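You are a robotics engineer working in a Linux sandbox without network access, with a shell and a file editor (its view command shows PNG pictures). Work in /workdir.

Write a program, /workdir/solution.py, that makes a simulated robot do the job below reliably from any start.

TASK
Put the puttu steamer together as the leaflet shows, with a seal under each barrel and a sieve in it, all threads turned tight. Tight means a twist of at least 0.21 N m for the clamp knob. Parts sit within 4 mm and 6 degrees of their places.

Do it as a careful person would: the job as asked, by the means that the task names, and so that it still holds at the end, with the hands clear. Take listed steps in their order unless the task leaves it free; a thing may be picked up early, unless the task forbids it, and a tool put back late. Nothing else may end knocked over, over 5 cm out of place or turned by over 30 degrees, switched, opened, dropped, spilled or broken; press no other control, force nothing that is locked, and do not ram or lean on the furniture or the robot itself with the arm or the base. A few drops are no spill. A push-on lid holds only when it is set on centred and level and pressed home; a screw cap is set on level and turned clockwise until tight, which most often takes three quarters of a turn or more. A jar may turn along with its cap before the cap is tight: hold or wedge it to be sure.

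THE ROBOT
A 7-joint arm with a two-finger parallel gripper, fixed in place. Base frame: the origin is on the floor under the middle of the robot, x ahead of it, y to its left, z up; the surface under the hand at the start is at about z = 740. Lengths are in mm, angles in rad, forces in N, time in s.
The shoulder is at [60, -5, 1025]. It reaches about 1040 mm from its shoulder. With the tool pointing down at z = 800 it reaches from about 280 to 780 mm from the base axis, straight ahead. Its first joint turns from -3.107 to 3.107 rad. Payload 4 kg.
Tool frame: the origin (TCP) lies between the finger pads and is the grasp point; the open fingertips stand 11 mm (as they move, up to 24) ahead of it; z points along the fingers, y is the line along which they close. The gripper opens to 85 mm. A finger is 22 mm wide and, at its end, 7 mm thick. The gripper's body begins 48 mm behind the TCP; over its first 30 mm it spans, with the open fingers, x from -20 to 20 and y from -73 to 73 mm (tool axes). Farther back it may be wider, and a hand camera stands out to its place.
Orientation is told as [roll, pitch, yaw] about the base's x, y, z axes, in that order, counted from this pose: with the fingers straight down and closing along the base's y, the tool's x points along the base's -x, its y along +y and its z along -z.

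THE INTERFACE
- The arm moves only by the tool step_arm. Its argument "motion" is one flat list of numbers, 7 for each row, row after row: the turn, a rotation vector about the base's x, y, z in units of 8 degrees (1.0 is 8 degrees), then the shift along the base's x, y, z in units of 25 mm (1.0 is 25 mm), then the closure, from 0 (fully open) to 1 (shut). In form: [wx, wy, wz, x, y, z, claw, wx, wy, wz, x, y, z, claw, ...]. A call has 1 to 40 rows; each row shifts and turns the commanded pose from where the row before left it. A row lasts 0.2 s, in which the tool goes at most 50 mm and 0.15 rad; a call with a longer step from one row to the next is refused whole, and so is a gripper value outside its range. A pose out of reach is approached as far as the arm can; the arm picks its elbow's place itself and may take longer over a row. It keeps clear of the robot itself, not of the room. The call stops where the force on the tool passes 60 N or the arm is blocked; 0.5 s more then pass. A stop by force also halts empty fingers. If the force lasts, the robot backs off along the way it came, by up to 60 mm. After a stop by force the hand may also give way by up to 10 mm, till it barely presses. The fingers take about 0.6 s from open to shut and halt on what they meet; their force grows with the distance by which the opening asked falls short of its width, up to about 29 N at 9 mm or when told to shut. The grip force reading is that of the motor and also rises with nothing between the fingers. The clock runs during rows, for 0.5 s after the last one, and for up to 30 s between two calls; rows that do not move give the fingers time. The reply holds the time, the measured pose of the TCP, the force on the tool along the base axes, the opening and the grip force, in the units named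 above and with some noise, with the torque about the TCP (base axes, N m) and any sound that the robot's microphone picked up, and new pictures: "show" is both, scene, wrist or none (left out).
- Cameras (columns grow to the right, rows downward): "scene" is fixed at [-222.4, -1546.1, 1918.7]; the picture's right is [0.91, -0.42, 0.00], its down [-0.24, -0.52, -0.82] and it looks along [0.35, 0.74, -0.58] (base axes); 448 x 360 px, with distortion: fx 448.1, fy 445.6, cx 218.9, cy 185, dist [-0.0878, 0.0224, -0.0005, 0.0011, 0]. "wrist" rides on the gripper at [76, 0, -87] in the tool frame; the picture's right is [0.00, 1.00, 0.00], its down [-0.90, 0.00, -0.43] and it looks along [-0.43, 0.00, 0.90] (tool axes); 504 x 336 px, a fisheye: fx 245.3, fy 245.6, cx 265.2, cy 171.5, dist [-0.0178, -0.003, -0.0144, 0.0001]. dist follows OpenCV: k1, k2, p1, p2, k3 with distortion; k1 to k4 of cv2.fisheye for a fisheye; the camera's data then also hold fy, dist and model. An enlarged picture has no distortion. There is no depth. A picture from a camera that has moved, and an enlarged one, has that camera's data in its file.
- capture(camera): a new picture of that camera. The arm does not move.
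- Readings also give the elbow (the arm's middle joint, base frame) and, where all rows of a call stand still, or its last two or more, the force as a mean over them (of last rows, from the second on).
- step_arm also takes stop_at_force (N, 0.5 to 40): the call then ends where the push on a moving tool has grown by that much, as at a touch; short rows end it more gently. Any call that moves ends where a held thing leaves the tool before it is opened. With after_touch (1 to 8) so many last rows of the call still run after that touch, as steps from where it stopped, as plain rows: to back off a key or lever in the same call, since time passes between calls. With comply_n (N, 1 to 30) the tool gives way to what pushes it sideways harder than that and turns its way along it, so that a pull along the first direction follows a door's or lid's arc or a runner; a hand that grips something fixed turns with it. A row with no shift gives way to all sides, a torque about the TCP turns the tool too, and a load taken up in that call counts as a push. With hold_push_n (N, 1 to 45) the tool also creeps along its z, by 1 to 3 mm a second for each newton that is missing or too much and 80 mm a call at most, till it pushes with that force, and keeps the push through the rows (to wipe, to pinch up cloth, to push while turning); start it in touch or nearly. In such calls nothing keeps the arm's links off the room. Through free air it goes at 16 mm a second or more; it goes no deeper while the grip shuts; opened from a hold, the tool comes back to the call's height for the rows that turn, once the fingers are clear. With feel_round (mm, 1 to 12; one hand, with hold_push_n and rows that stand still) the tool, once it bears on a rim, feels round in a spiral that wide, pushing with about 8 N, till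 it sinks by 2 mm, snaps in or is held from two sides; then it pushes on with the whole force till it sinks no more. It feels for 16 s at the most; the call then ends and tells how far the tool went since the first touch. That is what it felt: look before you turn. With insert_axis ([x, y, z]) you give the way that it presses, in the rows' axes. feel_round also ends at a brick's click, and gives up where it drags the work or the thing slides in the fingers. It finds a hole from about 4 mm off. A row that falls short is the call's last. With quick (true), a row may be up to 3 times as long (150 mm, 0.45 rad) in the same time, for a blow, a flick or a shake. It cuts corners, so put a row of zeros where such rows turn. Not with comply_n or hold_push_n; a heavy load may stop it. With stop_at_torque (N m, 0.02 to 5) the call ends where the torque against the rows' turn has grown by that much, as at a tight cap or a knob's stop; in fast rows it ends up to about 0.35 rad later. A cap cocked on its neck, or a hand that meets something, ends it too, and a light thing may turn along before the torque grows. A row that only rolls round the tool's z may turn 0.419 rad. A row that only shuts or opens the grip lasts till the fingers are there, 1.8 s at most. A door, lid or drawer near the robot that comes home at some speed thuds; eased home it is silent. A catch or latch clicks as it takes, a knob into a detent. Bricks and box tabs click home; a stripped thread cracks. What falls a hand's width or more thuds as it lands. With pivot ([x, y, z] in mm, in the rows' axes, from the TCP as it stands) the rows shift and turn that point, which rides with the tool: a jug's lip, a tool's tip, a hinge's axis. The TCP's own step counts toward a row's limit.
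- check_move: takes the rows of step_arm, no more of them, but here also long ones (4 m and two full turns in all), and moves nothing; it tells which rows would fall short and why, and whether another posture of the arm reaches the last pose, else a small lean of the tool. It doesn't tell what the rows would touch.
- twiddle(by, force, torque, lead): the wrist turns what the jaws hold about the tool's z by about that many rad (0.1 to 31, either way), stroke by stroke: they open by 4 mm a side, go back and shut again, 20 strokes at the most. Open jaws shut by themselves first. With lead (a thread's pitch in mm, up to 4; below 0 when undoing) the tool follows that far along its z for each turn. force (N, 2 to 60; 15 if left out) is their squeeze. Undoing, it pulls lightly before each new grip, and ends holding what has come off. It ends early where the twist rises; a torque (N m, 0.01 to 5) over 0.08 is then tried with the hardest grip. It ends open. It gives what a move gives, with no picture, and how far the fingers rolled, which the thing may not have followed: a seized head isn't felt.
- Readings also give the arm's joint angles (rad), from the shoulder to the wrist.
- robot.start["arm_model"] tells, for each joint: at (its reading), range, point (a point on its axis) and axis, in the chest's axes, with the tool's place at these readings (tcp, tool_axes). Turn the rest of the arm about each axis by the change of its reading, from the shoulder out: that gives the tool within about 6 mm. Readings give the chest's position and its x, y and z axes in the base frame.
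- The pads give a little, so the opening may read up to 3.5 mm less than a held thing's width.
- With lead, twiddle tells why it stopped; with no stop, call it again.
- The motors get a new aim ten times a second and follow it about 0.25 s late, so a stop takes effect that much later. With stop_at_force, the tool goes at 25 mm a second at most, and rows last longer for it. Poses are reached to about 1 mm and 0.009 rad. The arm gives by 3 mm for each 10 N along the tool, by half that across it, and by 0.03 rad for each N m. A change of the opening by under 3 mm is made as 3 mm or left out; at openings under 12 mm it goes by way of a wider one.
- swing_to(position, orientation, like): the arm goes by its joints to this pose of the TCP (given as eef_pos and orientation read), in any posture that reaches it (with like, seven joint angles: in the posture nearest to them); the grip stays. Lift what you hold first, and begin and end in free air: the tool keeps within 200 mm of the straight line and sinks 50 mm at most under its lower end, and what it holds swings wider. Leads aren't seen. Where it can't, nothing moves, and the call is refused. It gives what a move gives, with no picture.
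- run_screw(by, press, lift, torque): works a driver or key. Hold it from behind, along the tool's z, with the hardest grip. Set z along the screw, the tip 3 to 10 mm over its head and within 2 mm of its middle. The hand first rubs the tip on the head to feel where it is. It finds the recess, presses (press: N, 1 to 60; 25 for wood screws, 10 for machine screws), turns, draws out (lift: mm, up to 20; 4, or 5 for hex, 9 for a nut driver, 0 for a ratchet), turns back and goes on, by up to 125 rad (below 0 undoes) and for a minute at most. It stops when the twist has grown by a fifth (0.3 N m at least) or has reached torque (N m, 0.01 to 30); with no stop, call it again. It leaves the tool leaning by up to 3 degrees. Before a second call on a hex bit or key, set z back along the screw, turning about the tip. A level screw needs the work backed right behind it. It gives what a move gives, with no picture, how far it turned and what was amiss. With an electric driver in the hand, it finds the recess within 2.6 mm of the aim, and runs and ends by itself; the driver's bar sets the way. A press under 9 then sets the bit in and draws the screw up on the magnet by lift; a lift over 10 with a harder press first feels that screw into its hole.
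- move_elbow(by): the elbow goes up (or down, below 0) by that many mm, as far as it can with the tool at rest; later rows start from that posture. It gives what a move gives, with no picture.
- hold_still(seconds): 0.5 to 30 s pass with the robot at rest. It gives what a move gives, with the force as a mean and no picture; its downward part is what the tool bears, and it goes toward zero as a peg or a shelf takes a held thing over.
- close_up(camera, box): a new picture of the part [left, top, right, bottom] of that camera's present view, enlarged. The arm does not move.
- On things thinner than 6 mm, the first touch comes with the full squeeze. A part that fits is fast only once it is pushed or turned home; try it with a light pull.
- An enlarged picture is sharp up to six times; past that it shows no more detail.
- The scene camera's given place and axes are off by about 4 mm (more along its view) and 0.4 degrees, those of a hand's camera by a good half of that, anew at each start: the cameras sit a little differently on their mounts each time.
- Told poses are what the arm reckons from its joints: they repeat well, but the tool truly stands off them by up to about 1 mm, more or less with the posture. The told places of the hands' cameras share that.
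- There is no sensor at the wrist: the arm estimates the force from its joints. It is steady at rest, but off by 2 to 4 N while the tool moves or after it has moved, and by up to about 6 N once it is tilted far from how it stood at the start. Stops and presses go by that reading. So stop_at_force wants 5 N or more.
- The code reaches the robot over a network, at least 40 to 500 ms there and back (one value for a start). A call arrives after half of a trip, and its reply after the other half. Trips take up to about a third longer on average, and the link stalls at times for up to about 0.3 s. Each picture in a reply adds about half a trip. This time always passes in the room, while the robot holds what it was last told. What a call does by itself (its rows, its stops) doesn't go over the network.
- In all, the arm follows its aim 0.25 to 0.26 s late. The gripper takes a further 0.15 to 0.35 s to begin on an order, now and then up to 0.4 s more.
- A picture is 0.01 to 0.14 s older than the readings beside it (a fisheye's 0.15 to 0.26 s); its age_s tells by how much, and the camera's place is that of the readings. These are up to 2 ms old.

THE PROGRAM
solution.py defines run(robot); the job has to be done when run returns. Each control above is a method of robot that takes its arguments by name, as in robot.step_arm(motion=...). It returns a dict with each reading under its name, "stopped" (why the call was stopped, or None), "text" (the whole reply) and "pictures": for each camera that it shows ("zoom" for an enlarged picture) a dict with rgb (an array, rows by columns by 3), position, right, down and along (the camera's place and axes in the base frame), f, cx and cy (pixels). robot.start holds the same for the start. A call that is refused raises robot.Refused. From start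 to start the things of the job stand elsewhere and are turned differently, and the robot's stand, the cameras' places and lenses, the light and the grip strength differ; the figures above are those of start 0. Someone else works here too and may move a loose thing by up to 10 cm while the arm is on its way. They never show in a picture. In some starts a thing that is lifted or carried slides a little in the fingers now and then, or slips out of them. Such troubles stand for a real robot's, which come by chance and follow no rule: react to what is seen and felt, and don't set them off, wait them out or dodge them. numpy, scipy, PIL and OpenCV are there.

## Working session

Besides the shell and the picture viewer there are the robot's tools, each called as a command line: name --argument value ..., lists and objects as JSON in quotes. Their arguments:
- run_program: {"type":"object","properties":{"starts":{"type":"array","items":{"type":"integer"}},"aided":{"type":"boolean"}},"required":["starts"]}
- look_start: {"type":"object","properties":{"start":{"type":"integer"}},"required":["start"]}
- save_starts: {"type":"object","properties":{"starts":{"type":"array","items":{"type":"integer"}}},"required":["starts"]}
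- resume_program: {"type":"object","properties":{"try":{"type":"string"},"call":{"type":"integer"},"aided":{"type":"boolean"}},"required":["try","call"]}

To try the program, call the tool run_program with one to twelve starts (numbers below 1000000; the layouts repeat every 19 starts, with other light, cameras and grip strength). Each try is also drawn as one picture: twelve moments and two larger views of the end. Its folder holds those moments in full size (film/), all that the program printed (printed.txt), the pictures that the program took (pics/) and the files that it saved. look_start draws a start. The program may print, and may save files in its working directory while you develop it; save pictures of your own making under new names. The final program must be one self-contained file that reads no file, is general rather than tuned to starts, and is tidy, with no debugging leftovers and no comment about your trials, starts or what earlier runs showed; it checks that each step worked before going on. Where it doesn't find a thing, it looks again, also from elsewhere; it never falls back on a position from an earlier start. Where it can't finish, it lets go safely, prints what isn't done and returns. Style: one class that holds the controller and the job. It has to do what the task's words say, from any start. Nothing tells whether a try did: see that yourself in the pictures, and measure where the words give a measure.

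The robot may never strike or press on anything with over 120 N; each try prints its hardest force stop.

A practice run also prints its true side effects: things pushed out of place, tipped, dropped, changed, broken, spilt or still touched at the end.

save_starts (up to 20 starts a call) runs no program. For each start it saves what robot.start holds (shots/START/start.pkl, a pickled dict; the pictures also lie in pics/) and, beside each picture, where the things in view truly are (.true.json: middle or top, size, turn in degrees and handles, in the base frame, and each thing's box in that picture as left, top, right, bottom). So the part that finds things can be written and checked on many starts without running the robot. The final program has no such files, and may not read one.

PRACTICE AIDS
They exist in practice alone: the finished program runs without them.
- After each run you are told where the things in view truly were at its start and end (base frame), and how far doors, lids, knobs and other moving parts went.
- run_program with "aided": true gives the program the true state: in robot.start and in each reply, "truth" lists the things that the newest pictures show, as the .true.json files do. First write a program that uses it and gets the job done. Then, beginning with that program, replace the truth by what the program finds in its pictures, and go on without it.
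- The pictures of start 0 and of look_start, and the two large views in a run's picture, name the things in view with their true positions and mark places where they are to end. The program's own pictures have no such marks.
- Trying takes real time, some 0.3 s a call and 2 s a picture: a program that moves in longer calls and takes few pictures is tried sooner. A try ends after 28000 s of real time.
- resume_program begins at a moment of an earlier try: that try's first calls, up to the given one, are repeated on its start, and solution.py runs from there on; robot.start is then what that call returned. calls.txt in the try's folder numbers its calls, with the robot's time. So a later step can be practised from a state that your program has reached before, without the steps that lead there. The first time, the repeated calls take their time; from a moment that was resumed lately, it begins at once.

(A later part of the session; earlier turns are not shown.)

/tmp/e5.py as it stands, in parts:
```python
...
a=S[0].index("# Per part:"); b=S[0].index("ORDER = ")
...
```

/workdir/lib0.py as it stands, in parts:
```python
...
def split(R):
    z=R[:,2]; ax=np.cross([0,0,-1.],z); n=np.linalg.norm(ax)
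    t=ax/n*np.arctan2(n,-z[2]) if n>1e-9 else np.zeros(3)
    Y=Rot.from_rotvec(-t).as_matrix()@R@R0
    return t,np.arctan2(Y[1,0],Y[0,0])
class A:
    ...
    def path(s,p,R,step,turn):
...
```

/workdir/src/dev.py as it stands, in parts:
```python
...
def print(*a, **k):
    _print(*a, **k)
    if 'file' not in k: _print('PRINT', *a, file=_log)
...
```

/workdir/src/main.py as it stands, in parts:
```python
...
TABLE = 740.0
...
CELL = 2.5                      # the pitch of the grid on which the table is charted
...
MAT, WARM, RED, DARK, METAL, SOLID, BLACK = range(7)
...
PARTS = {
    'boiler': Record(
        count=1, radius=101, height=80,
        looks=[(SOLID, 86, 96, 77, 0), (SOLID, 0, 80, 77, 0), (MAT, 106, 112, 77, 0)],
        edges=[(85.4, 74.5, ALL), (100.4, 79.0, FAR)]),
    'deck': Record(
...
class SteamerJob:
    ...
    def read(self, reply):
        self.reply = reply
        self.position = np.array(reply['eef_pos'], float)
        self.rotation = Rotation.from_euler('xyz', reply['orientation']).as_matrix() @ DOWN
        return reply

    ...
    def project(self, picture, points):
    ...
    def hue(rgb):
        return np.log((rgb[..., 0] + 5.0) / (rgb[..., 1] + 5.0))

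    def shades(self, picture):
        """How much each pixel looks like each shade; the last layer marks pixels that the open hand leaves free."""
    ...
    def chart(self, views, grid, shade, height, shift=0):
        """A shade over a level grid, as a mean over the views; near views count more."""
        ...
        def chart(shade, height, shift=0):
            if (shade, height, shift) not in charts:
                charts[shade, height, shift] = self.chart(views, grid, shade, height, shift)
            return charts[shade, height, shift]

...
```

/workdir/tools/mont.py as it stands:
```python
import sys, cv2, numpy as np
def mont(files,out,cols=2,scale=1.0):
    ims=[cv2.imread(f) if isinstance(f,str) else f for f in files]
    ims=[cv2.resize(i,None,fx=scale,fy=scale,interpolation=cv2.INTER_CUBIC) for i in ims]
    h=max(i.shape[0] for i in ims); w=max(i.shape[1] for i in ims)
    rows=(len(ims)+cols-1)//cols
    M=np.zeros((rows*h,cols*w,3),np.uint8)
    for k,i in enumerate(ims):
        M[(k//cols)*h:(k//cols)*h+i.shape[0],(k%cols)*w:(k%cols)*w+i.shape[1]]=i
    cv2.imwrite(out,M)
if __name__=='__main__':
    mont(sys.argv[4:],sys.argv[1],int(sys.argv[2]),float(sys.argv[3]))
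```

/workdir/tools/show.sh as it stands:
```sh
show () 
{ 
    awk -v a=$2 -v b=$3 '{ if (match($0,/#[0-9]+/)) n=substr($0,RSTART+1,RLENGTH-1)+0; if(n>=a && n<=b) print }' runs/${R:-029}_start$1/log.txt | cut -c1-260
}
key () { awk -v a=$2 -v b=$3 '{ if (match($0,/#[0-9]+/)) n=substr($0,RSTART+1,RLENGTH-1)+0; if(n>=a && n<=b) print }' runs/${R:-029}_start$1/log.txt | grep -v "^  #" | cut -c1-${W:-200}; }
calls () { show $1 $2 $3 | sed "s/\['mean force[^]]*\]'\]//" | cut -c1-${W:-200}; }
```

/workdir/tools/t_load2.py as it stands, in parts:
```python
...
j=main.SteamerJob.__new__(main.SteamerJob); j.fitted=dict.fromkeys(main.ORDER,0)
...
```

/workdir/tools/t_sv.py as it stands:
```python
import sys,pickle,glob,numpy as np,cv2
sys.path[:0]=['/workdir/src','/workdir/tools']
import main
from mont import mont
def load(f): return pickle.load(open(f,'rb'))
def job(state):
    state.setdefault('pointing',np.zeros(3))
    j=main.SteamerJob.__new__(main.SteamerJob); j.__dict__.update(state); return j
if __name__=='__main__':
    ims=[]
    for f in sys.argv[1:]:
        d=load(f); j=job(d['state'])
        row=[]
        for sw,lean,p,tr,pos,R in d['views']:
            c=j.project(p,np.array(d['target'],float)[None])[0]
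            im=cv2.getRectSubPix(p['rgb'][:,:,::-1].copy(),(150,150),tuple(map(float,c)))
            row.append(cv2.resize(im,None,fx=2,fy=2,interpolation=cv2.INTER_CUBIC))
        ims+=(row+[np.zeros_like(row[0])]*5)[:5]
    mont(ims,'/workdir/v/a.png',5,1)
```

```bash
cd /workdir; . tools/show.sh; R=036; W=330; calls 2 385 390; calls 2 326 340;  echo; grep -B3 "arm fell short" runs/036_start1/log.txt runs/036_start7/log.txt | cut -c1-330
```

```text
FIT 029_locate_deck_deck #385 share 0.53 at [ 305.01 -403.86  824.  ] d [-0.26  0.03  0.  ] [ 0.    0.   -0.05] err [ 0.14 -0.31  0.  ]
PLAN_RESCUE #385 t910.5 ('knob', array([ -0.32, 536.26, 763.92,   3.14,   1.  ,  -0.  ]), 30)
  #386 t912.6 rows2  p[298.3, -390.9, 1004.4] F[-0.1, -0.1, -2.6] T0.0 w85.1 j7 -0.134 e[70, -80, 1438] 
  #387 t917.9 rows21  p[520.0, -155.2, 913.6] F[0.3, 0.4, -1.4] T0.18 w46.5 j7 -0.138 e[240, -35, 1404] ['out of reach, approached as far as the arm can: row 15 (row 15: joint 4 at its end (1 is at the shoulder); sho']
PRINT the arm fell short
  #388 t919.4 rows1  p[520.4, -154.8, 913.7] F[0.5, -0.3, -1.5] T0.22 w54.5 j7 -0.141 e[240, -35, 1404] 
  #389 t920.6 rows2  p[520.3, -154.7, 913.6] F[0.5, -0.3, -1.7] T0.24 w54.5 j7 -0.141 e[240, -35, 1404] 
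  #390 t921.9 rows2  p[520.3, -154.7, 913.7] F[0.4, -0.1, -1.8] T0.21 w54.5 j7 -0.141 e[240, -35, 1404] 
FIT 028_locate_deck_deck #326 share 0.56 at [ 305.27 -403.89  824.  ] d [0.13 0.19 0.  ] [0.   0.   0.06] err [ 0.4  -0.33  0.  ]
PLAN_RESCUE #326 t777.8 ('knob', array([ -0.41, 506.56, 767.4 ,   3.61,  -0.5 ,   0.  ]), 30)
  #327 t780.0 rows2  p[297.4, -392.2, 1005.4] F[-1.3, 2.2, -0.5] T0.08 w85.1 j7 -0.047 e[82, -72, 1439] 
  #328 t784.7 rows16  p[553.5, -199.9, 819.9] F[-1.0, 0.1, -1.3] T0.08 w46.5 j7 0.206 e[411, -150, 1202] 
  #329 t786.0 rows2 {'stop_at_force': 9} p[553.5, -199.9, 820.2] F[-1.0, 0.1, -1.3] T0.08 w46.5 j7 0.206 e[411, -150, 1202] 
  #330 t789.6 rows14 {'stop_at_force': 9} p[524.8, -201.7, 767.1] F[1.4, -1.1, 1.1] T0.03 w46.5 j7 0.169 e[407, -161, 1201] 
  #331 t791.6 rows1  p[525.0, -201.6, 767.4] F[1.4, -1.0, 0.9] T0.01 w29.7 j7 0.169 e[406, -161, 1201] 
  #332 t793.2 rows4  p[525.2, -201.6, 778.6] F[-2.2, 1.0, -2.9] T0.3 w29.7 j7 0.159 e[403, -164, 1206] 
  #333 t796.9 rows14 {'stop_at_force': 12} p[553.8, -199.4, 832.2] F[-2.0, -1.1, -1.6] T-0.11 w29.7 j7 0.206 e[408, -150, 1207] 
  #334 t800.6 rows12  p[571.4, -168.8, 830.1] F[-1.5, 2.0, 0.1] T-0.04 w29.7 j7 -0.672 e[269, -128, 1367] 
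  #335 t804.1 rows11  p[571.1, -168.8, 795.1] F[-1.1, -0.7, -0.2] T0.25 w29.7 j7 -0.374 e[413, -6, 1254] 
  #336 t808.6 rows18 {'stop_at_force': 6} p[571.1, -169.2, 764.2] F[-2.3, 0.1, 2.6] T0.27 w29.7 j7 -0.375 e[435, -10, 1215] 
  #337 t810.2 rows1  p[571.2, -169.2, 762.1] F[-0.6, 1.4, 0.5] T0.01 w44.4 j7 -0.375 e[436, -10, 1213] 
  #338 t812.1 rows5  p[551.5, -162.1, 776.5] F[0.2, -0.6, -1.5] T0.11 w44.4 j7 -0.365 e[432, -10, 1222] 
SET_DOWN #338 t812.1 [ -0.32 517.38 776.37   3.14   1.     0.01]
PRINT the knob had to be set upright
  #339 t813.5 rows1  p[551.5, -162.1, 776.4] F[0.3, -0.7, -1.6] T0.12 w52.4 j7 -0.365 e[432, -10, 1222] 
  #340 t815.8 rows7  p[551.5, -162.0, 910.5] F[0.3, 1.1, -1.0] T0.02 w52.4 j7 -0.328 e[287, 6, 1379] 

runs/036_start1/log.txt-HELD #695 barrel [-1.42 -0.82  1.97] tilt 0
runs/036_start1/log.txt-  #696 t1415.0 rows1  p[526.0, 220.7, 867.0] F[-0.3, 0.4, 0.0] T0.01 w66.0 j7 -0.113 e[313, 149, 1326] ['mean force: [-0.33, 0.25, -0.04]']
runs/036_start1/log.txt-  #697 t1415.8 rows5  p[524.4, 220.4, 868.8] F[-0.4, 1.1, 0.1] T-0.27 w66.0 j7 0.077 e[335, 98, 1327] ['out of reach, approached as far as the arm can: row 1 (row 1: joint 4 at its end (1 is at the shoulder); short']
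runs/036_start1/log.txt:PRINT the arm fell short
--
runs/036_start7/log.txt-HELD #731 barrel [-4.04  0.39  2.22] tilt 0
runs/036_start7/log.txt-  #732 t1535.1 rows1  p[526.9, 221.5, 868.8] F[-2.0, 3.9, 0.9] T-0.29 w65.5 j7 0.024 e[329, 112, 1328] ['mean force: [-1.94, 3.81, 1.01]']
runs/036_start7/log.txt-  #733 t1536.0 rows5  p[522.7, 220.2, 870.8] F[-1.4, 5.3, 0.1] T-0.47 w65.5 j7 0.171 e[346, 73, 1325] ['out of reach, approached as far as the arm can: row 1 (row 1: joint 4 at its end (1 is at the shoulder); short']
runs/036_start7/log.txt:PRINT the arm fell short
```

```bash
cd /workdir; . tools/show.sh; R=036; W=190; key 0 255 330 | grep -v ELBOW | head -20; ls runs/036_start0/ runs/036_start0/film | head -80 | tr '\n' ' '; python3 - <<'EOF'
import sys,glob; sys.path[:0]=['/workdir/src','/workdir/tools']
from t_sv import *
fs=sorted(glob.glob('runs/036_start0/stray_*'),key=lambda f:int(f.split('_')[-2]))
print(fs)
ims=[]
for f in fs[4:5]:
    d=load(f); ims+=[v[2]['rgb'][:,:,::-1] for v in d['views']]
mont(ims,'/workdir/v/a.png',2,1.4)
EOF
```

```text
MATCH_STRAY #255 t596.8 ('knob', 4, 'score 0.08', array([714.44, 389.76, 755.01]), 90, [])
MATCH_STRAY #267 t625.9 ('knob', 4, 'score 0.17', array([ 465.87, -238.34,  768.86]), 29, [])
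FIT 022_locate_deck_deck #269 share 0.62 at [ 449.67 -119.42  824.  ] d [-1.36  0.24  0.  ] [0.   0.   0.07] err [-0.58  0.39  0.  ]
PLAN_GRASP #269 t632.1 ('knob', 280, array([ 0.8, -0.2]), 0)
FIT 023_pick_knob #272 share 0.10 at [ 321.68 -115.86  740.  ] d [10.43  7.89  0.  ] [0. 0. 0.] 
PRINT the knob is not where it was
DETECT #289 t677.1 (None, array([ 449.67, -119.42,  740.  ,    0.  ,    0.  ,    3.15]), ['barrel'], [('sea', 504, 336), ('sea', 289, 151), ('sea', 254, 11), ('lid', 251, -241), ('lid', 579,
DETECT #303 t703.7 (None, array([ 449.67, -119.42,  740.  ,    0.  ,    0.  ,    3.15]), ['barrel'], [('sea', 504, 336), ('sea', 289, 151), ('sea', 254, 11), ('lid', 579, -631), ('lid', 409,
SUSPECTS #303 t703.7 [array([666.25, 423.75, 740.  ]), array([661.25, 493.75, 740.  ]), array([736.25, 438.75, 740.  ])]
MATCH_STRAY #311 t728.5 ('knob', 4, 'score 0.06', array([ 352.96, -100.78,  843.01]), 90, [])
runs/036_start0/: calls.txt film film.png fits log.txt pics printed.txt solution.py state145.pkl state67.pkl state89.pkl stray_197_knob.pkl stray_219_knob.pkl stray_237_knob.pkl stray_255_knob.pkl stray_267_knob.pkl stray_311_knob.pkl stray_331_knob.pkl stray_349_knob.pkl stray_369_knob.pkl stray_381_knob.pkl stray_411_knob.pkl stray_429_knob.pkl stray_463_knob.pkl stray_481_knob.pkl stray_533_knob.pkl stray_549_knob.pkl stray_583_knob.pkl stray_597_knob.pkl stray_631_knob.pkl stray_645_knob.pkl stray_679_knob.pkl stray_693_knob.pkl stray_739_knob.pkl stray_753_knob.pkl survey16.pkl survey175.pkl survey189.pkl survey289.pkl survey30.pkl survey303.pkl survey403.pkl survey44.pkl survey455.pkl survey509.pkl survey521.pkl survey575.pkl survey623.pkl survey671.pkl survey719.pkl survey731.pkl  runs/036_start0/film: 00_0s.png 01_54s.png 02_108s.png 03_156s.png 04_257s.png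 05_406s.png 06_641s.png 07_843s.png 08_1044s.png 09_1224s.png 10_1512s.png 11_1793s.png ['runs/036_start0/stray_197_knob.pkl', 'runs/036_start0/stray_219_knob.pkl', 'runs/036_start0/stray_237_knob.pkl', 'runs/036_start0/stray_255_knob.pkl', 'runs/036_start0/stray_267_knob.pkl', 'runs/036_start0/stray_311_knob.pkl', 'runs/036_start0/stray_331_knob.pkl', 'runs/036_start0/stray_349_knob.pkl', 'runs/036_start0/stray_369_knob.pkl', 'runs/036_start0/stray_381_knob.pkl', 'runs/036_start0/stray_411_knob.pkl', 'runs/036_start0/stray_429_knob.pkl', 'runs/036_start0/stray_463_knob.pkl', 'runs/036_start0/stray_481_knob.pkl', 'runs/036_start0/stray_533_knob.pkl', 'runs/036_start0/stray_549_knob.pkl', 'runs/036_start0/stray_583_knob.pkl', 'runs/036_start0/stray_597_knob.pkl', 'runs/036_start0/stray_631_knob.pkl', 'runs/036_start0/stray_645_knob.pkl', 'runs/036_start0/stray_679_knob.pkl', 'runs/036_start0/stray_693_knob.pkl', 'runs/036_start0/stray_739_knob.pkl', 'runs/036_start0/stray_753_knob.pkl']
```

View /workdir/v/a.png

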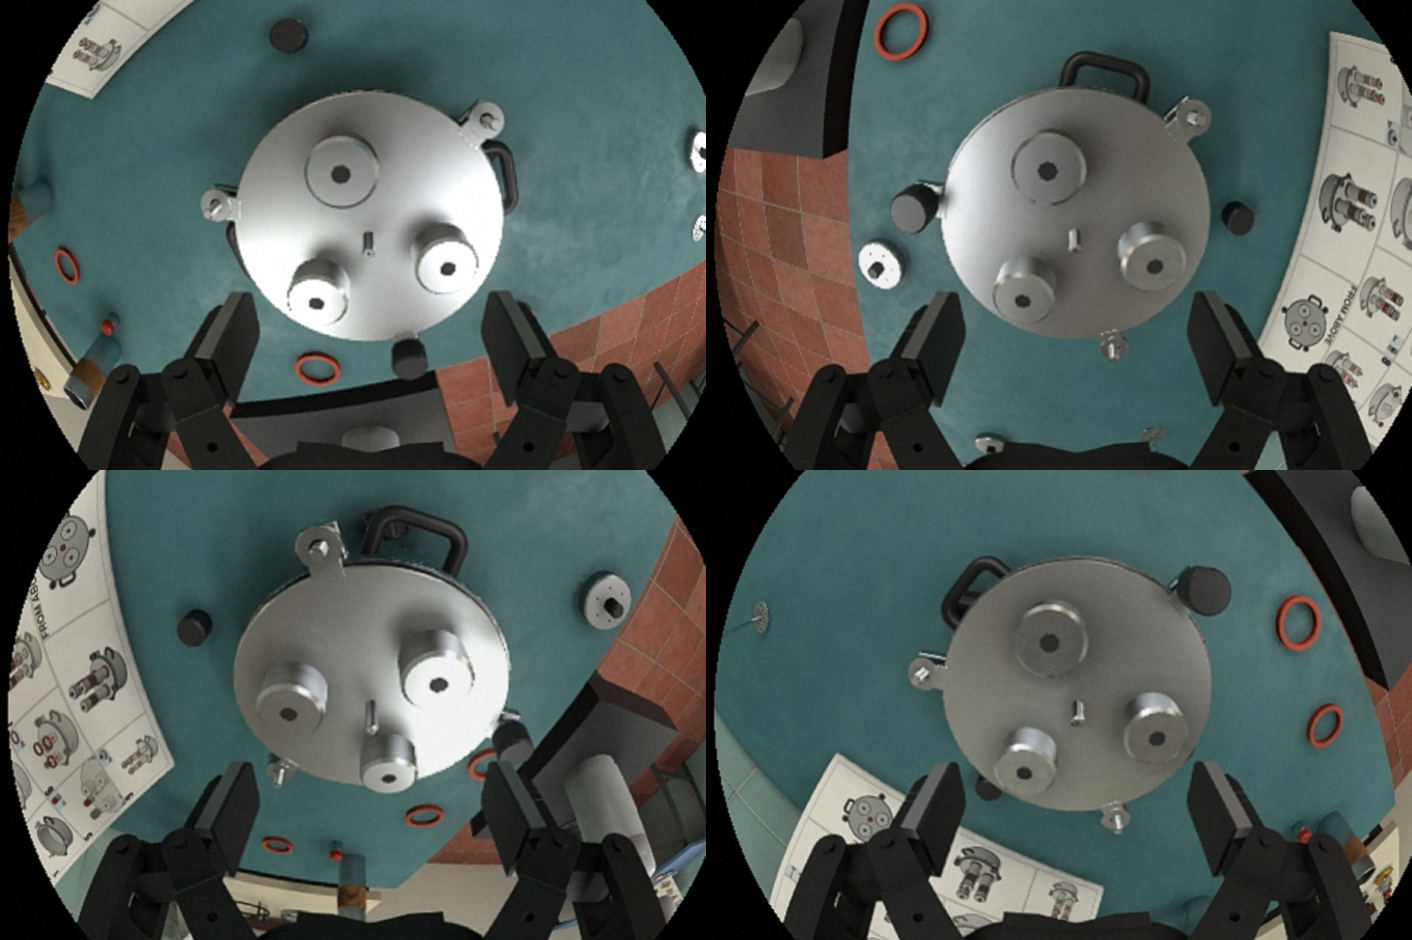

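```bash
cd /workdir; . tools/show.sh; R=036; W=150; grep DETECT runs/036_start0/log.txt | head -3 | cut -c1-120; grep -h DETECT runs/03[4-6]_start*/log.txt | grep -E "#(1[0-9]|[23][0-9]|4[0-9]) " | grep -v "\[\]" | cut -c1-120 | head; echo; key 14 370 700 | grep -E "DROP|MATCH|PLAN_R|SET_D|PRINT|NEWPL|DETECT|SUSP" | head -32
```

```text
DETECT #16 t27.2 (None, array([ 451.25, -116.25,  740.  ,    0.  ,    0.  ,    3.17]), ['barrel'], [('dec', 506, 149), (
DETECT #30 t54.2 (None, array([ 451.25, -118.75,  740.  ,    0.  ,    0.  ,    3.13]), ['barrel'], [('dec', 506, 149), (
DETECT #44 t90.7 (None, array([ 451.25, -118.75,  740.  ,    0.  ,    0.  ,    3.13]), ['barrel'], [('dec', 506, 146), (
DETECT #16 t27.2 (None, array([ 451.25, -116.25,  740.  ,    0.  ,    0.  ,    3.15]), ['barrel'], [('dec', 506, 149), (
DETECT #28 t50.9 (None, array([ 451.25, -118.75,  740.  ,    0.  ,    0.  ,    3.13]), ['barrel'], [('dec', 506, 149), (
DETECT #16 t23.0 (None, array([ 551.25, -121.25,  740.  ,    0.  ,    0.  ,    3.13]), ['barrel'], [('dec', 591, 156), (
DETECT #16 t27.2 (None, array([ 451.25, -116.25,  740.  ,    0.  ,    0.  ,    3.17]), ['barrel'], [('dec', 506, 149), (
DETECT #38 t69.1 (None, array([ 451.25, -118.75,  740.  ,    0.  ,    0.  ,    3.13]), ['barrel'], [('dec', 506, 149), (
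DETECT #16 t27.2 (None, array([ 451.25, -116.25,  740.  ,    0.  ,    0.  ,    3.17]), ['barrel'], [('dec', 506, 149), (
DETECT #30 t54.2 (None, array([ 451.25, -118.75,  740.  ,    0.  ,    0.  ,    3.13]), ['barrel'], [('dec', 506, 149), (
DETECT #44 t90.7 (None, array([ 451.25, -118.75,  740.  ,    0.  ,    0.  ,    3.13]), ['barrel'], [('dec', 506, 146), (

NEWPLACE #373 puttu barrel [561.  66. 766.] 90
DROP ('barrel', 0) #373 10 of 27 [470.6  71.5 966.6]
NEWPLACE #374 puttu barrel [631. 151. 766.] 90
PRINT (forced) the barrel left the fingers
NEWPLACE #375 puttu barrel [653. 177. 766.] 90
DETECT #395 t873.7 (None, array([ 499.55, -120.57,  740.  ,    0.  ,    0.  ,    3.13]), ['barrel'], [('lid', 414, -486), ('lid', 501, -639), ('lid', 
DETECT #407 t894.3 (None, array([ 499.55, -120.57,  740.  ,    0.  ,    0.  ,    3.13]), ['barrel'], [('lid', 414, -486), ('lid', 501, -639), ('lid', 
SUSPECTS #407 t894.3 [array([673.75, 163.75, 740.  ]), array([621.25, 211.25, 740.  ]), array([731.25, 123.75, 740.  ])]
MATCH_STRAY #419 t927.7 ('barrel', 4, 'score 0.87', array([654.4 , 176.3 , 766.05]), 90, [([653.0, 177.0, 766.0], 90)])
DROP ('barrel', 1) #451 6 of 29 [525.  265.9 924.4]
PRINT (forced) the barrel left the fingers
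DETECT #477 t1042.0 (None, array([ 499.68, -120.93,  740.  ,    0.  ,    0.  ,    3.13]), ['barrel'], [('lid', 414, -486), ('lid', 501, -639), ('lid',
DETECT #489 t1062.3 (None, array([ 499.68, -120.93,  740.  ,    0.  ,    0.  ,    3.13]), ['barrel'], [('lid', 414, -486), ('lid', 501, -639), ('lid',
SUSPECTS #489 t1062.3 [array([676.25, 163.75, 740.  ]), array([623.75, 211.25, 740.  ]), array([538.75, 306.25, 740.  ]), array([566.25, 371.25, 740. 
MATCH_STRAY #501 t1096.8 ('barrel', 4, 'score 0.86', array([654.57, 176.48, 766.05]), 90, [([653.0, 177.0, 766.0], 90)])
MATCH_STRAY #519 t1136.6 ('barrel', 4, 'score 0.11', array([655.32, 171.83, 799.46]), 124, [([653.0, 177.0, 766.0], 90)])
MATCH_STRAY #539 t1177.8 ('barrel', 4, 'score 0.36', array([532.62, 302.42, 807.5 ]), 0, [([532.0, 303.0, 808.0], 0)])
MATCH_STRAY #559 t1220.4 ('barrel', 4, 'score 0.13', array([533.63, 303.71, 807.5 ]), 0, [([532.0, 303.0, 808.0], 0)])
MATCH_STRAY #575 t1260.3 ('barrel', 4, 'score 0.31', array([549.71, 549.53, 766.05]), 90, [])
MATCH_STRAY #587 t1288.0 ('barrel', 4, 'score 0.19', array([ 555.2 , -103.31,  846.15]), 90, [([471.0, -167.0, 904.0], 0)])
PLAN_RESCUE #589 t1294.5 ('barrel', array([  0.22, 648.66, 779.57,   2.2 ,  -0.  ,   0.  ]), 51)
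SET_DOWN #601 t1328.9 [  0.36 741.2  859.7    3.14   1.5    0.01]
PRINT the barrel had to be set upright
DETECT #618 t1362.1 (None, array([ 499.6 , -120.53,  740.  ,    0.  ,    0.  ,    3.13]), ['barrel'], [('lid', 414, -486), ('lid', 501, -639), ('lid',
DETECT #630 t1382.8 (None, array([ 499.6 , -120.53,  740.  ,    0.  ,    0.  ,    3.13]), ['barrel'], [('lid', 414, -486), ('lid', 501, -639), ('lid',
SUSPECTS #630 t1382.8 [array([538.75, 306.25, 740.  ]), array([811.25, 291.25, 740.  ]), array([838.75, 356.25, 740.  ]), array([873.75, 258.75, 740. 
MATCH_STRAY #642 t1419.8 ('barrel', 4, 'score 0.37', array([784.7 , 270.42, 807.5 ]), 0, [([785.0, 274.0, 808.0], 0)])
MATCH_STRAY #650 t1444.9 ('barrel', 4, 'score 0.37', array([532.7 , 301.91, 807.5 ]), 0, [([532.0, 303.0, 808.0], 0)])
MATCH_STRAY #657 t1472.6 ('barrel', 3, 'score 0.01', array([782.21, 275.84, 807.5 ]), 0, [([785.0, 274.0, 808.0], 0)])
MATCH_STRAY #664 t1501.2 ('barrel', 3, 'score 0.06', array([784.62, 270.86, 807.5 ]), 0, [([785.0, 274.0, 808.0], 0)])
MATCH_STRAY #676 t1534.0 ('barrel', 4, 'score 0.13', array([532.18, 305.  , 807.5 ]), 0, [([532.0, 303.0, 808.0], 0)])
MATCH_STRAY #688 t1560.9 ('barrel', 4, 'score 0.24', array([ 552.95, -138.84,  846.02]), 90, [([471.0, -167.0, 904.0], 0)])
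```

```bash
cd /workdir; grep DETECT runs/029_start0/log.txt runs/028_start0/log.txt runs/027_start0/log.txt | cut -c1-150; cat > tools/t_bar.py <<'EOF'
import sys,glob,pickle; sys.path[:0]=['/workdir/src','/workdir/tools']
from t_sv import *
from main import *
def terms(j,pics,xy,kind='barrel'):
    grid=j.grid(); views=[(p,j.shades(p)) for p in pics]; out=[]; sc=1
    c=np.round((np.array(xy)-grid[0,0,:2])/CELL).astype(int)
    maps=[]
    for shade,inner,outer,height,shift in PARTS[kind].looks:
        steps=np.arange(-int(outer/CELL),int(outer/CELL)+1)*CELL; d=np.hypot(*np.meshgrid(steps,steps)); ring=((inner<=d)&(d<=outer)).astype(np.float32)
        m=cv2.filter2D(j.chart(views,grid,shade,height,shift),-1,ring/ring.sum()).clip(0)[c[1]-5:c[1]+6,c[0]-5:c[0]+6]; maps.append(m); sc=sc*m
    k=np.unravel_index(sc.argmax(),sc.shape)
    return round(float(sc[k]),2),[round(float(m[k]),2) for m in maps], 'inside', j.inside[c[1],c[0]]
if __name__=='__main__':
    for run,st,sv,xys in (('036_start0','state67','survey44',[(646,410),(354,355),(614,314)]),('036_start14',None,'survey630',[(532,303),(785,274)])):
        s=load(f'runs/{run}/{st}.pkl' if st else sorted(glob.glob(f'runs/{run}/state*'))[-1]); j=job(s); pics=load(f'runs/{run}/{sv}.pkl')
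        for xy in xys: print(run,xy,terms(j,pics,xy))
    ims=[]
    for p in pics:
        for xy in xys:
            c=j.project(p,np.array([[*xy,TABLE+70.]]))[0]
            if 0<c[0]<504 and 0<c[1]<336: ims.append(cv2.resize(cv2.getRectSubPix(p['rgb'][:,:,::-1].copy(),(100,100),tuple(map(float,c))),None,fx=2,fy=2))
    mont(ims,'v/a.png',7,1)
EOF
python3 tools/t_bar.py
```

```text
runs/029_start0/log.txt:DETECT #16 t27.4 (['barrel'], array([ 451.25, -116.25,  740.  ,    0.  ,    0.  ,    3.15]), [('dec', 506, 149, 0.85), ('gas',
runs/029_start0/log.txt:DETECT #28 t51.5 (['barrel'], array([ 451.25, -118.75,  740.  ,    0.  ,    0.  ,    3.13]), [('dec', 506, 149, 0.88), ('gas',
runs/029_start0/log.txt:DETECT #42 t88.3 (['barrel'], array([ 451.25, -116.25,  740.  ,    0.  ,    0.  ,    3.15]), [('dec', 506, 146, 0.87), ('gas',
runs/029_start0/log.txt:DETECT #92 t204.9 (['barrel'], array([ 451.25, -118.75,  740.  ,    0.  ,    0.  ,    3.16]), [('dec', 509, 149, 0.84), ('sea'
runs/029_start0/log.txt:DETECT #104 t228.3 (['barrel'], array([ 448.75, -118.75,  740.  ,    0.  ,    0.  ,    3.12]), [('dec', 509, 149, 0.87), ('sea
runs/029_start0/log.txt:DETECT #597 t1190.6 (['seal', 'barrel'], array([498.75, 356.25, 740.  ,   0.  ,   0.  ,   3.14]), [('lid', 251, -241, 0.87), (
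runs/029_start0/log.txt:DETECT #609 t1213.2 (['seal', 'barrel'], array([498.75, 358.75, 740.  ,   0.  ,   0.  ,   3.14]), [('lid', 579, -631, 0.85), (
runs/028_start0/log.txt:DETECT #16 t27.4 (['barrel'], array([ 451.25, -116.25,  740.  ,    0.  ,    0.  ,    3.15]), [('dec', 506, 149, 0.85), ('gas',
runs/028_start0/log.txt:DETECT #28 t51.5 (['barrel'], array([ 451.25, -116.25,  740.  ,    0.  ,    0.  ,    3.15]), [('dec', 506, 149, 0.88), ('gas',
runs/028_start0/log.txt:DETECT #42 t88.7 (['barrel'], array([ 451.25, -116.25,  740.  ,    0.  ,    0.  ,    3.15]), [('dec', 506, 146, 0.87), ('gas',
runs/028_start0/log.txt:DETECT #152 t407.3 (['lid', 'sieve', 'barrel'], array([ 451.25, -118.75,  740.  ,    0.  ,    0.  ,    3.15]), [('dec', 506, 1
runs/028_start0/log.txt:DETECT #164 t430.8 (['lid', 'sieve', 'barrel'], array([ 451.25, -118.75,  740.  ,    0.  ,    0.  ,    3.11]), [('dec', 506, 1
runs/027_start0/log.txt:DETECT #16 t27.2 (['barrel'], array([ 451.25, -116.25,  740.  ,    0.  ,    0.  ,    3.17]), [('dec', 506, 149, 0.85), ('gas',
runs/027_start0/log.txt:DETECT #28 t51.1 ([], array([ 451.25, -116.25,  740.  ,    0.  ,    0.  ,    3.15]), [('dec', 506, 149, 0.88), ('gas', 479, -3
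runs/027_start0/log.txt:DETECT #42 t88.0 ([], array([ 451.25, -116.25,  740.  ,    0.  ,    0.  ,    3.15]), [('dec', 506, 146, 0.87), ('gas', 479, -3
runs/027_start0/log.txt:DETECT #570 t1108.1 (['seal', 'barrel'], array([ 448.75, -118.75,  740.  ,    0.  ,    0.  ,    3.07]), [('sea', 504, 336, 0.8
runs/027_start0/log.txt:DETECT #582 t1130.7 (['seal'], array([ 448.75, -118.75,  740.  ,    0.  ,    0.  ,    3.07]), [('sea', 504, 336, 0.84), ('bar'
runs/027_start0/log.txt:DETECT #617 t1206.7 (['seal'], array([ 451.25, -118.75,  740.  ,    0.  ,    0.  ,    3.04]), [('bar', 614, 316, 0.79), ('bar'
runs/027_start0/log.txt:DETECT #629 t1229.5 (['seal'], array([ 451.25, -118.75,  740.  ,    0.  ,    0.  ,    3.04]), [('bar', 614, 316, 0.71), ('bar'
runs/027_start0/log.txt:DETECT #647 t1268.2 (['seal', 'barrel'], array([ 451.25, -118.75,  740.  ,    0.  ,    0.  ,    3.04]), [('bar', 614, 316, 0.7
runs/027_start0/log.txt:DETECT #659 t1290.8 (['seal'], array([ 448.75, -118.75,  740.  ,    0.  ,    0.  ,    3.07]), [('bar', 614, 316, 0.71), ('bar'
runs/027_start0/log.txt:DETECT #677 t1328.8 (['seal'], array([ 451.25, -118.75,  740.  ,    0.  ,    0.  ,    3.22]), [('bar', 614, 316, 0.78), ('bar'
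runs/027_start0/log.txt:DETECT #689 t1351.5 (['seal'], array([ 451.25, -118.75,  740.  ,    0.  ,    0.  ,    3.22]), [('bar', 614, 316, 0.72), ('bar'
036_start0 (646, 410) (0.24, [0.67, 0.49, 0.87, 0.82], 'inside', np.float32(117.5))
036_start0 (354, 355) (0.72, [0.96, 0.98, 0.81, 0.95], 'inside', np.float32(150.0))
036_start0 (614, 314) (0.7, [0.98, 0.99, 0.83, 0.87], 'inside', np.float32(215.0))
036_start14 (532, 303) (0.18, [0.97, 0.99, 0.67, 0.29], 'inside', np.float32(222.5))
036_start14 (785, 274) (0.39, [0.98, 0.99, 0.7, 0.57], 'inside', np.float32(210.0))
```

View /workdir/v/a.png

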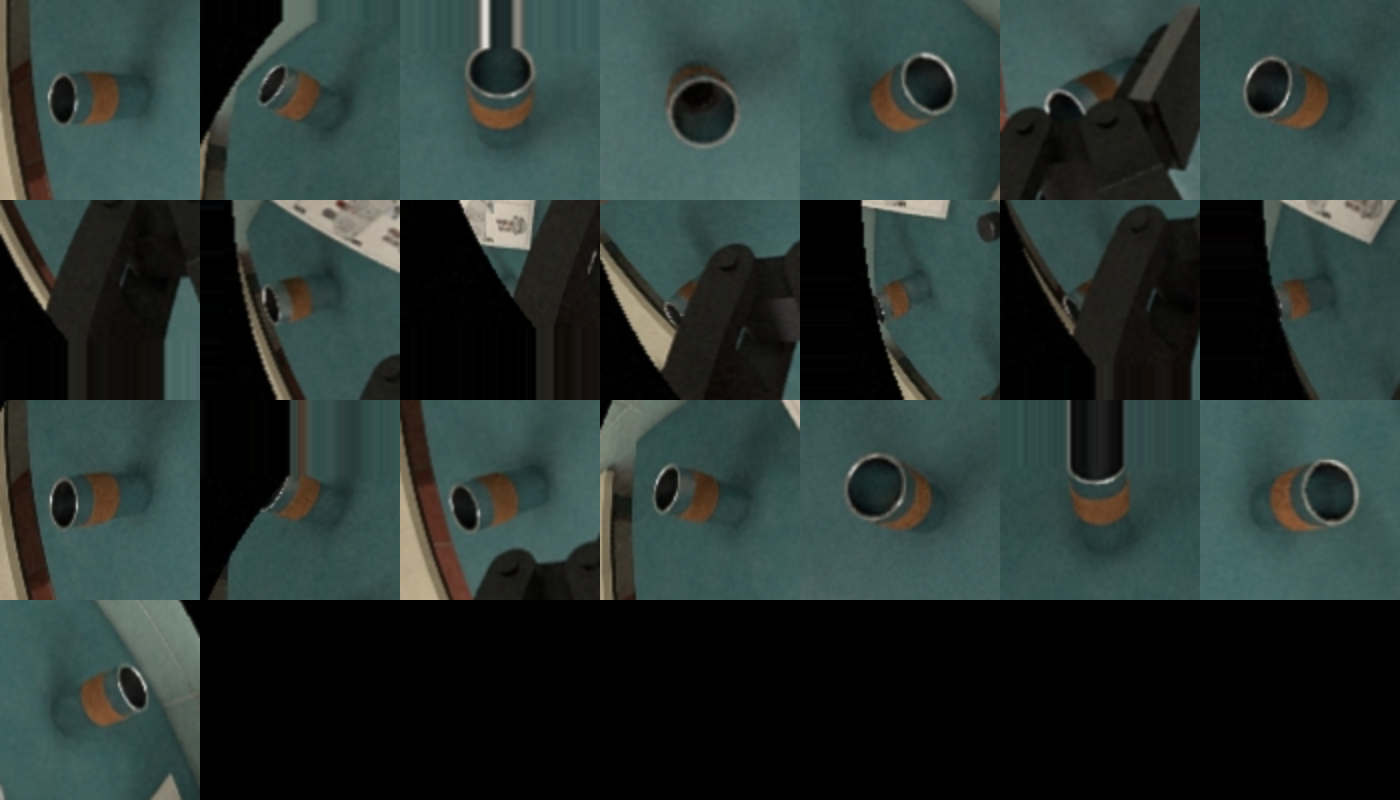

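```bash
cd /workdir; ls shots | tr '\n' ' '; nproc; cat > tools/t_bar2.py <<'EOF'
import sys,glob,pickle,json,re; sys.path[:0]=['/workdir/src','/workdir/tools']
from t_sv import *
from main import *
from concurrent.futures import ProcessPoolExecutor
SETS={'old':[(WARM,0,4,80,27),(MAT,0,4,15,27),(METAL,22,26,135,0),(DARK,0,18,135,0)],
 'WM':[(WARM,0,4,80,27),(METAL,22,26,135,0)],
 'WMM':[(WARM,0,4,80,27),(MAT,0,4,15,27),(METAL,22,26,135,0)],
 'WMm':[(WARM,0,4,80,27),(MAT,0,4,118,26),(METAL,22,26,135,0)]}
def one(f):
    pics=load(f); j=job({'mount':np.zeros(6)})
    hues=j.hue(np.array([p['rgb'] for p in pics[:2]])); j.mat_hue=np.median(hues[hues<-0.2])
    grid=j.grid(); views=[(p,j.shades(p)) for p in pics]; C={}
    def chart(*k):
        if k not in C: C[k]=j.chart(views,grid,*k)
        return C[k]
    _,labels,sizes,_=cv2.connectedComponentsWithStats((chart(MAT,4,0)>0.8).astype(np.uint8)); mat=labels==1+np.argmax(sizes[1:,cv2.CC_STAT_AREA])
    on=np.zeros(mat.shape,np.uint8); cv2.fillConvexPoly(on,cv2.convexHull(cv2.findNonZero(mat.astype(np.uint8))),1); inside=CELL*cv2.distanceTransform(on,cv2.DIST_L2,5)
    out=f[5:].ljust(28)
    for name,looks in SETS.items():
        sc=(inside>25).astype(np.float32)
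        for shade,inner,outer,height,shift in looks:
            steps=np.arange(-int(outer/CELL),int(outer/CELL)+1)*CELL; d=np.hypot(*np.meshgrid(steps,steps)); ring=((inner<=d)&(d<=outer)).astype(np.float32)
            sc*=cv2.filter2D(chart(shade,height,shift),-1,ring/ring.sum()).clip(0)
        r=[]
        for _ in range(4):
            c=np.unravel_index(sc.argmax(),sc.shape); r.append(f'{100*sc[c]:2.0f}'); sc[np.linalg.norm(grid-grid[c],axis=2)<49]=0
        out+=f' | {name} '+' '.join(r)
    return out
if __name__=='__main__':
    fs={}
    for d in sorted(glob.glob('runs/02[7-9]_*')+glob.glob('runs/03[4-6]_*')):
        s=sorted(glob.glob(d+'/survey*.pkl'),key=lambda f:int(re.findall(r'\d+',f)[-1]))
        if s: fs[int(d.split('start')[1])]=s[0]
    with ProcessPoolExecutor(4) as ex:
        for t in ex.map(one,[fs[k] for k in sorted(fs)]+['runs/036_start14/survey630.pkl','runs/036_start14/survey489.pkl']): print(t)
EOF
python3 tools/t_bar2.py
```

```text
0 1 10 11 12 13 14 15 16 17 18 2 3 4 5 6 7 8 9 2
036_start0/survey16.pkl      | old 83 63 22  9 | WM 87 73 47 37 | WMM 85 71 35 30 | WMm 44 31 15 12
036_start1/survey16.pkl      | old 47 32 26  9 | WM 86 72 62 53 | WMM 71 61 45 34 | WMm 64 52 27 17
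036_start2/survey16.pkl      | old 65 47 44 13 | WM 78 74 66 52 | WMM 76 73 65 24 | WMm 57 39 34 27
036_start3/survey16.pkl      | old 66 64 52  3 | WM 87 86 71 51 | WMM 85 70 69 30 | WMm 51 37 17 17
036_start4/survey22.pkl      | old 75 57 49  9 | WM 83 82 72 59 | WMM 81 80 70 23 | WMm 72 60 25 18
029_start5/survey18.pkl      | old 60 52 39 12 | WM 72 65 63 41 | WMM 70 64 61 20 | WMm 45 42 30 22
029_start6/survey16.pkl      | old 67 55 26  7 | WM 74 71 70 50 | WMM 72 66 28 23 | WMm 51 41 29 13
036_start7/survey20.pkl      | old 91 71 59  3 | WM 94 82 68 34 | WMM 92 81 66 18 | WMm 55 45 40 11
036_start8/survey16.pkl      | old 63 49 33 19 | WM 72 71 69 34 | WMM 69 69 68 34 | WMm 54 51 44 26
029_start9/survey16.pkl      | old 61 59 37  6 | WM 83 79 71 38 | WMM 82 72 70 23 | WMm 60 40 30 15
028_start10/survey16.pkl     | old 78 69 58  7 | WM 93 79 79 42 | WMM 92 78 78 32 | WMm 49 40 26 24
036_start11/survey20.pkl     | old 71 67 62  8 | WM 79 76 65 43 | WMM 74 74 64 30 | WMm 49 33 19 18
027_start12/survey16.pkl     | old 61 57 43  2 | WM 69 65 63 47 | WMM 67 63 62 22 | WMm 57 57 44 22
029_start13/survey16.pkl     | old 65 52 50  9 | WM 86 81 76 33 | WMM 83 74 53 22 | WMm 43 28 27 14
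036_start14/survey26.pkl     | old 69 61 56  6 | WM 75 73 72 53 | WMM 72 71 60 22 | WMm 61 56 39 19
029_start15/survey16.pkl     | old 66 57 46  8 | WM 76 71 66 42 | WMM 69 64 53 19 | WMm 61 28 23 17
036_start16/survey22.pkl     | old 78 69 33  6 | WM 82 75 64 36 | WMM 80 74 42 24 | WMm 76 35 34 15
029_start18/survey16.pkl     | old 47 39 36  8 | WM 68 56 55 41 | WMM 54 54 49 24 | WMm 52 36 24 22
036_start14/survey630.pkl    | old 40 18  6  5 | WM 67 62 60 59 | WMM 67 62 24 20 | WMm 61 47 10  8
036_start14/survey489.pkl    | old 17  5  5  4 | WM 62 60 59 42 | WMM 61 24 20 18 | WMm 53 10  8  8
```

```bash
cd /workdir; python3 - <<'EOF'
s=open('tools/t_bar2.py').read()
a=s.index("SETS="); b=s.index("def one")
s=s[:a]+"""DULL,COOL,DM=7,8,9
SETS={'WMD':[(WARM,0,4,80,27),(METAL,22,26,135,0),(DULL,0,18,135,0)],
 'WMdm':[(WARM,0,4,80,27),(METAL,22,26,135,0),(DM,0,18,135,0)],
 'WMdmM':[(WARM,0,4,80,27),(METAL,22,26,135,0),(DM,0,18,135,0),(MAT,0,4,15,27)],
 'WWMdm':[(WARM,0,4,72,27),(WARM,0,4,98,27),(METAL,22,26,135,0),(DM,0,18,135,0)],
 }
"""+s[b:]
s=s.replace("C={}","C={}\n    for _,sh in views: sh[-1:-1]=[1-sh[METAL],1-sh[WARM],np.clip(sh[MAT]+sh[DARK],0,1)]")
s=s.replace("r.append(f'{100*sc[c]:2.0f}');","r.append(f'{100*sc[c]:2.0f}'+(str(grid[c][:2].astype(int)) if _==3 and name=='WWMdm' else ''));")
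open('tools/t_bar2.py','w').write(s)
EOF
python3 tools/t_bar2.py
```

```text
036_start0/survey16.pkl      | WMD 83 41 38 27 | WMdm 85 66 43 27 | WMdmM 83 64 28 15 | WWMdm 51 32 22 16[643 413]
036_start1/survey16.pkl      | WMD 83 61 42 25 | WMdm 83 62 51 25 | WMdmM 61 50 43 24 | WWMdm 61 40 38 24[338  -6]
036_start2/survey16.pkl      | WMD 76 36 35 30 | WMdm 76 49 45 32 | WMdmM 74 48 45 18 | WWMdm 57 31 27 21[ 208 -196]
036_start3/survey16.pkl      | WMD 80 46 36 16 | WMdm 83 66 53 12 | WMdmM 66 64 52  9 | WWMdm 57 37 30  4[ 346 -128]
036_start4/survey22.pkl      | WMD 65 63 33 17 | WMdm 78 70 51 15 | WMdmM 76 68 50 14 | WWMdm 55 46 38  9[346 136]
029_start5/survey18.pkl      | WMD 68 42 34 27 | WMdm 71 55 41 33 | WMdmM 70 54 40 17 | WWMdm 28 24 23 16[681 371]
029_start6/survey16.pkl      | WMD 69 67 40 14 | WMdm 71 70 60 10 | WMdmM 70 56 28  9 | WWMdm 34 26 25  9[ 411 -128]
036_start7/survey20.pkl      | WMD 84 68 62 16 | WMdm 93 75 65 13 | WMdmM 91 74 64 12 | WWMdm 65 51 24  9[286  21]
036_start8/survey16.pkl      | WMD 67 64 40 28 | WMdm 70 67 53 30 | WMdmM 69 66 50 29 | WWMdm 38 33 32 24[233 181]
029_start9/survey16.pkl      | WMD 61 57 32 15 | WMdm 67 63 44 13 | WMdmM 66 62 40 13 | WWMdm 51 44 31  7[273  53]
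028_start10/survey16.pkl     | WMD 68 64 61 31 | WMdm 82 74 70 28 | WMdmM 81 73 69 18 | WWMdm 65 51 41 23[258 211]
036_start11/survey20.pkl     | WMD 78 64 51 27 | WMdm 77 72 64 27 | WMdmM 72 69 63 20 | WWMdm 55 45 37 25[278 246]
027_start12/survey16.pkl     | WMD 61 53 43 14 | WMdm 66 61 52 14 | WMdmM 65 59 51 13 | WWMdm 33 28 23 10[366 -91]
029_start13/survey16.pkl     | WMD 84 79 35 27 | WMdm 83 80 52 17 | WMdmM 80 52 50 16 | WWMdm 52 50 33 14[273 361]
036_start14/survey26.pkl     | WMD 72 68 64 20 | WMdm 73 73 69 20 | WMdmM 71 70 57 18 | WWMdm 58 53 49 15[633 -63]
029_start15/survey16.pkl     | WMD 73 62 59 11 | WMdm 74 69 65 11 | WMdmM 67 63 51 10 | WWMdm 29 26 25  6[ 443 -171]
036_start16/survey22.pkl     | WMD 81 62 62 17 | WMdm 81 73 63 16 | WMdmM 79 72 41 15 | WWMdm 51 40 25 10[546 493]
029_start18/survey16.pkl     | WMD 65 48 34 20 | WMdm 67 55 46 20 | WMdmM 53 48 45 19 | WWMdm 29 23 16 16[273 303]
036_start14/survey630.pkl    | WMD 65 61 20 15 | WMdm 66 61 13 11 | WMdmM 65 60  6  5 | WWMdm 49 43  6  6[ 491 -168]
036_start14/survey489.pkl    | WMD 60 22 17 15 | WMdm 61 14 13 11 | WMdmM 60 10  5  5 | WWMdm 41 11  6  6[476 -36]
```

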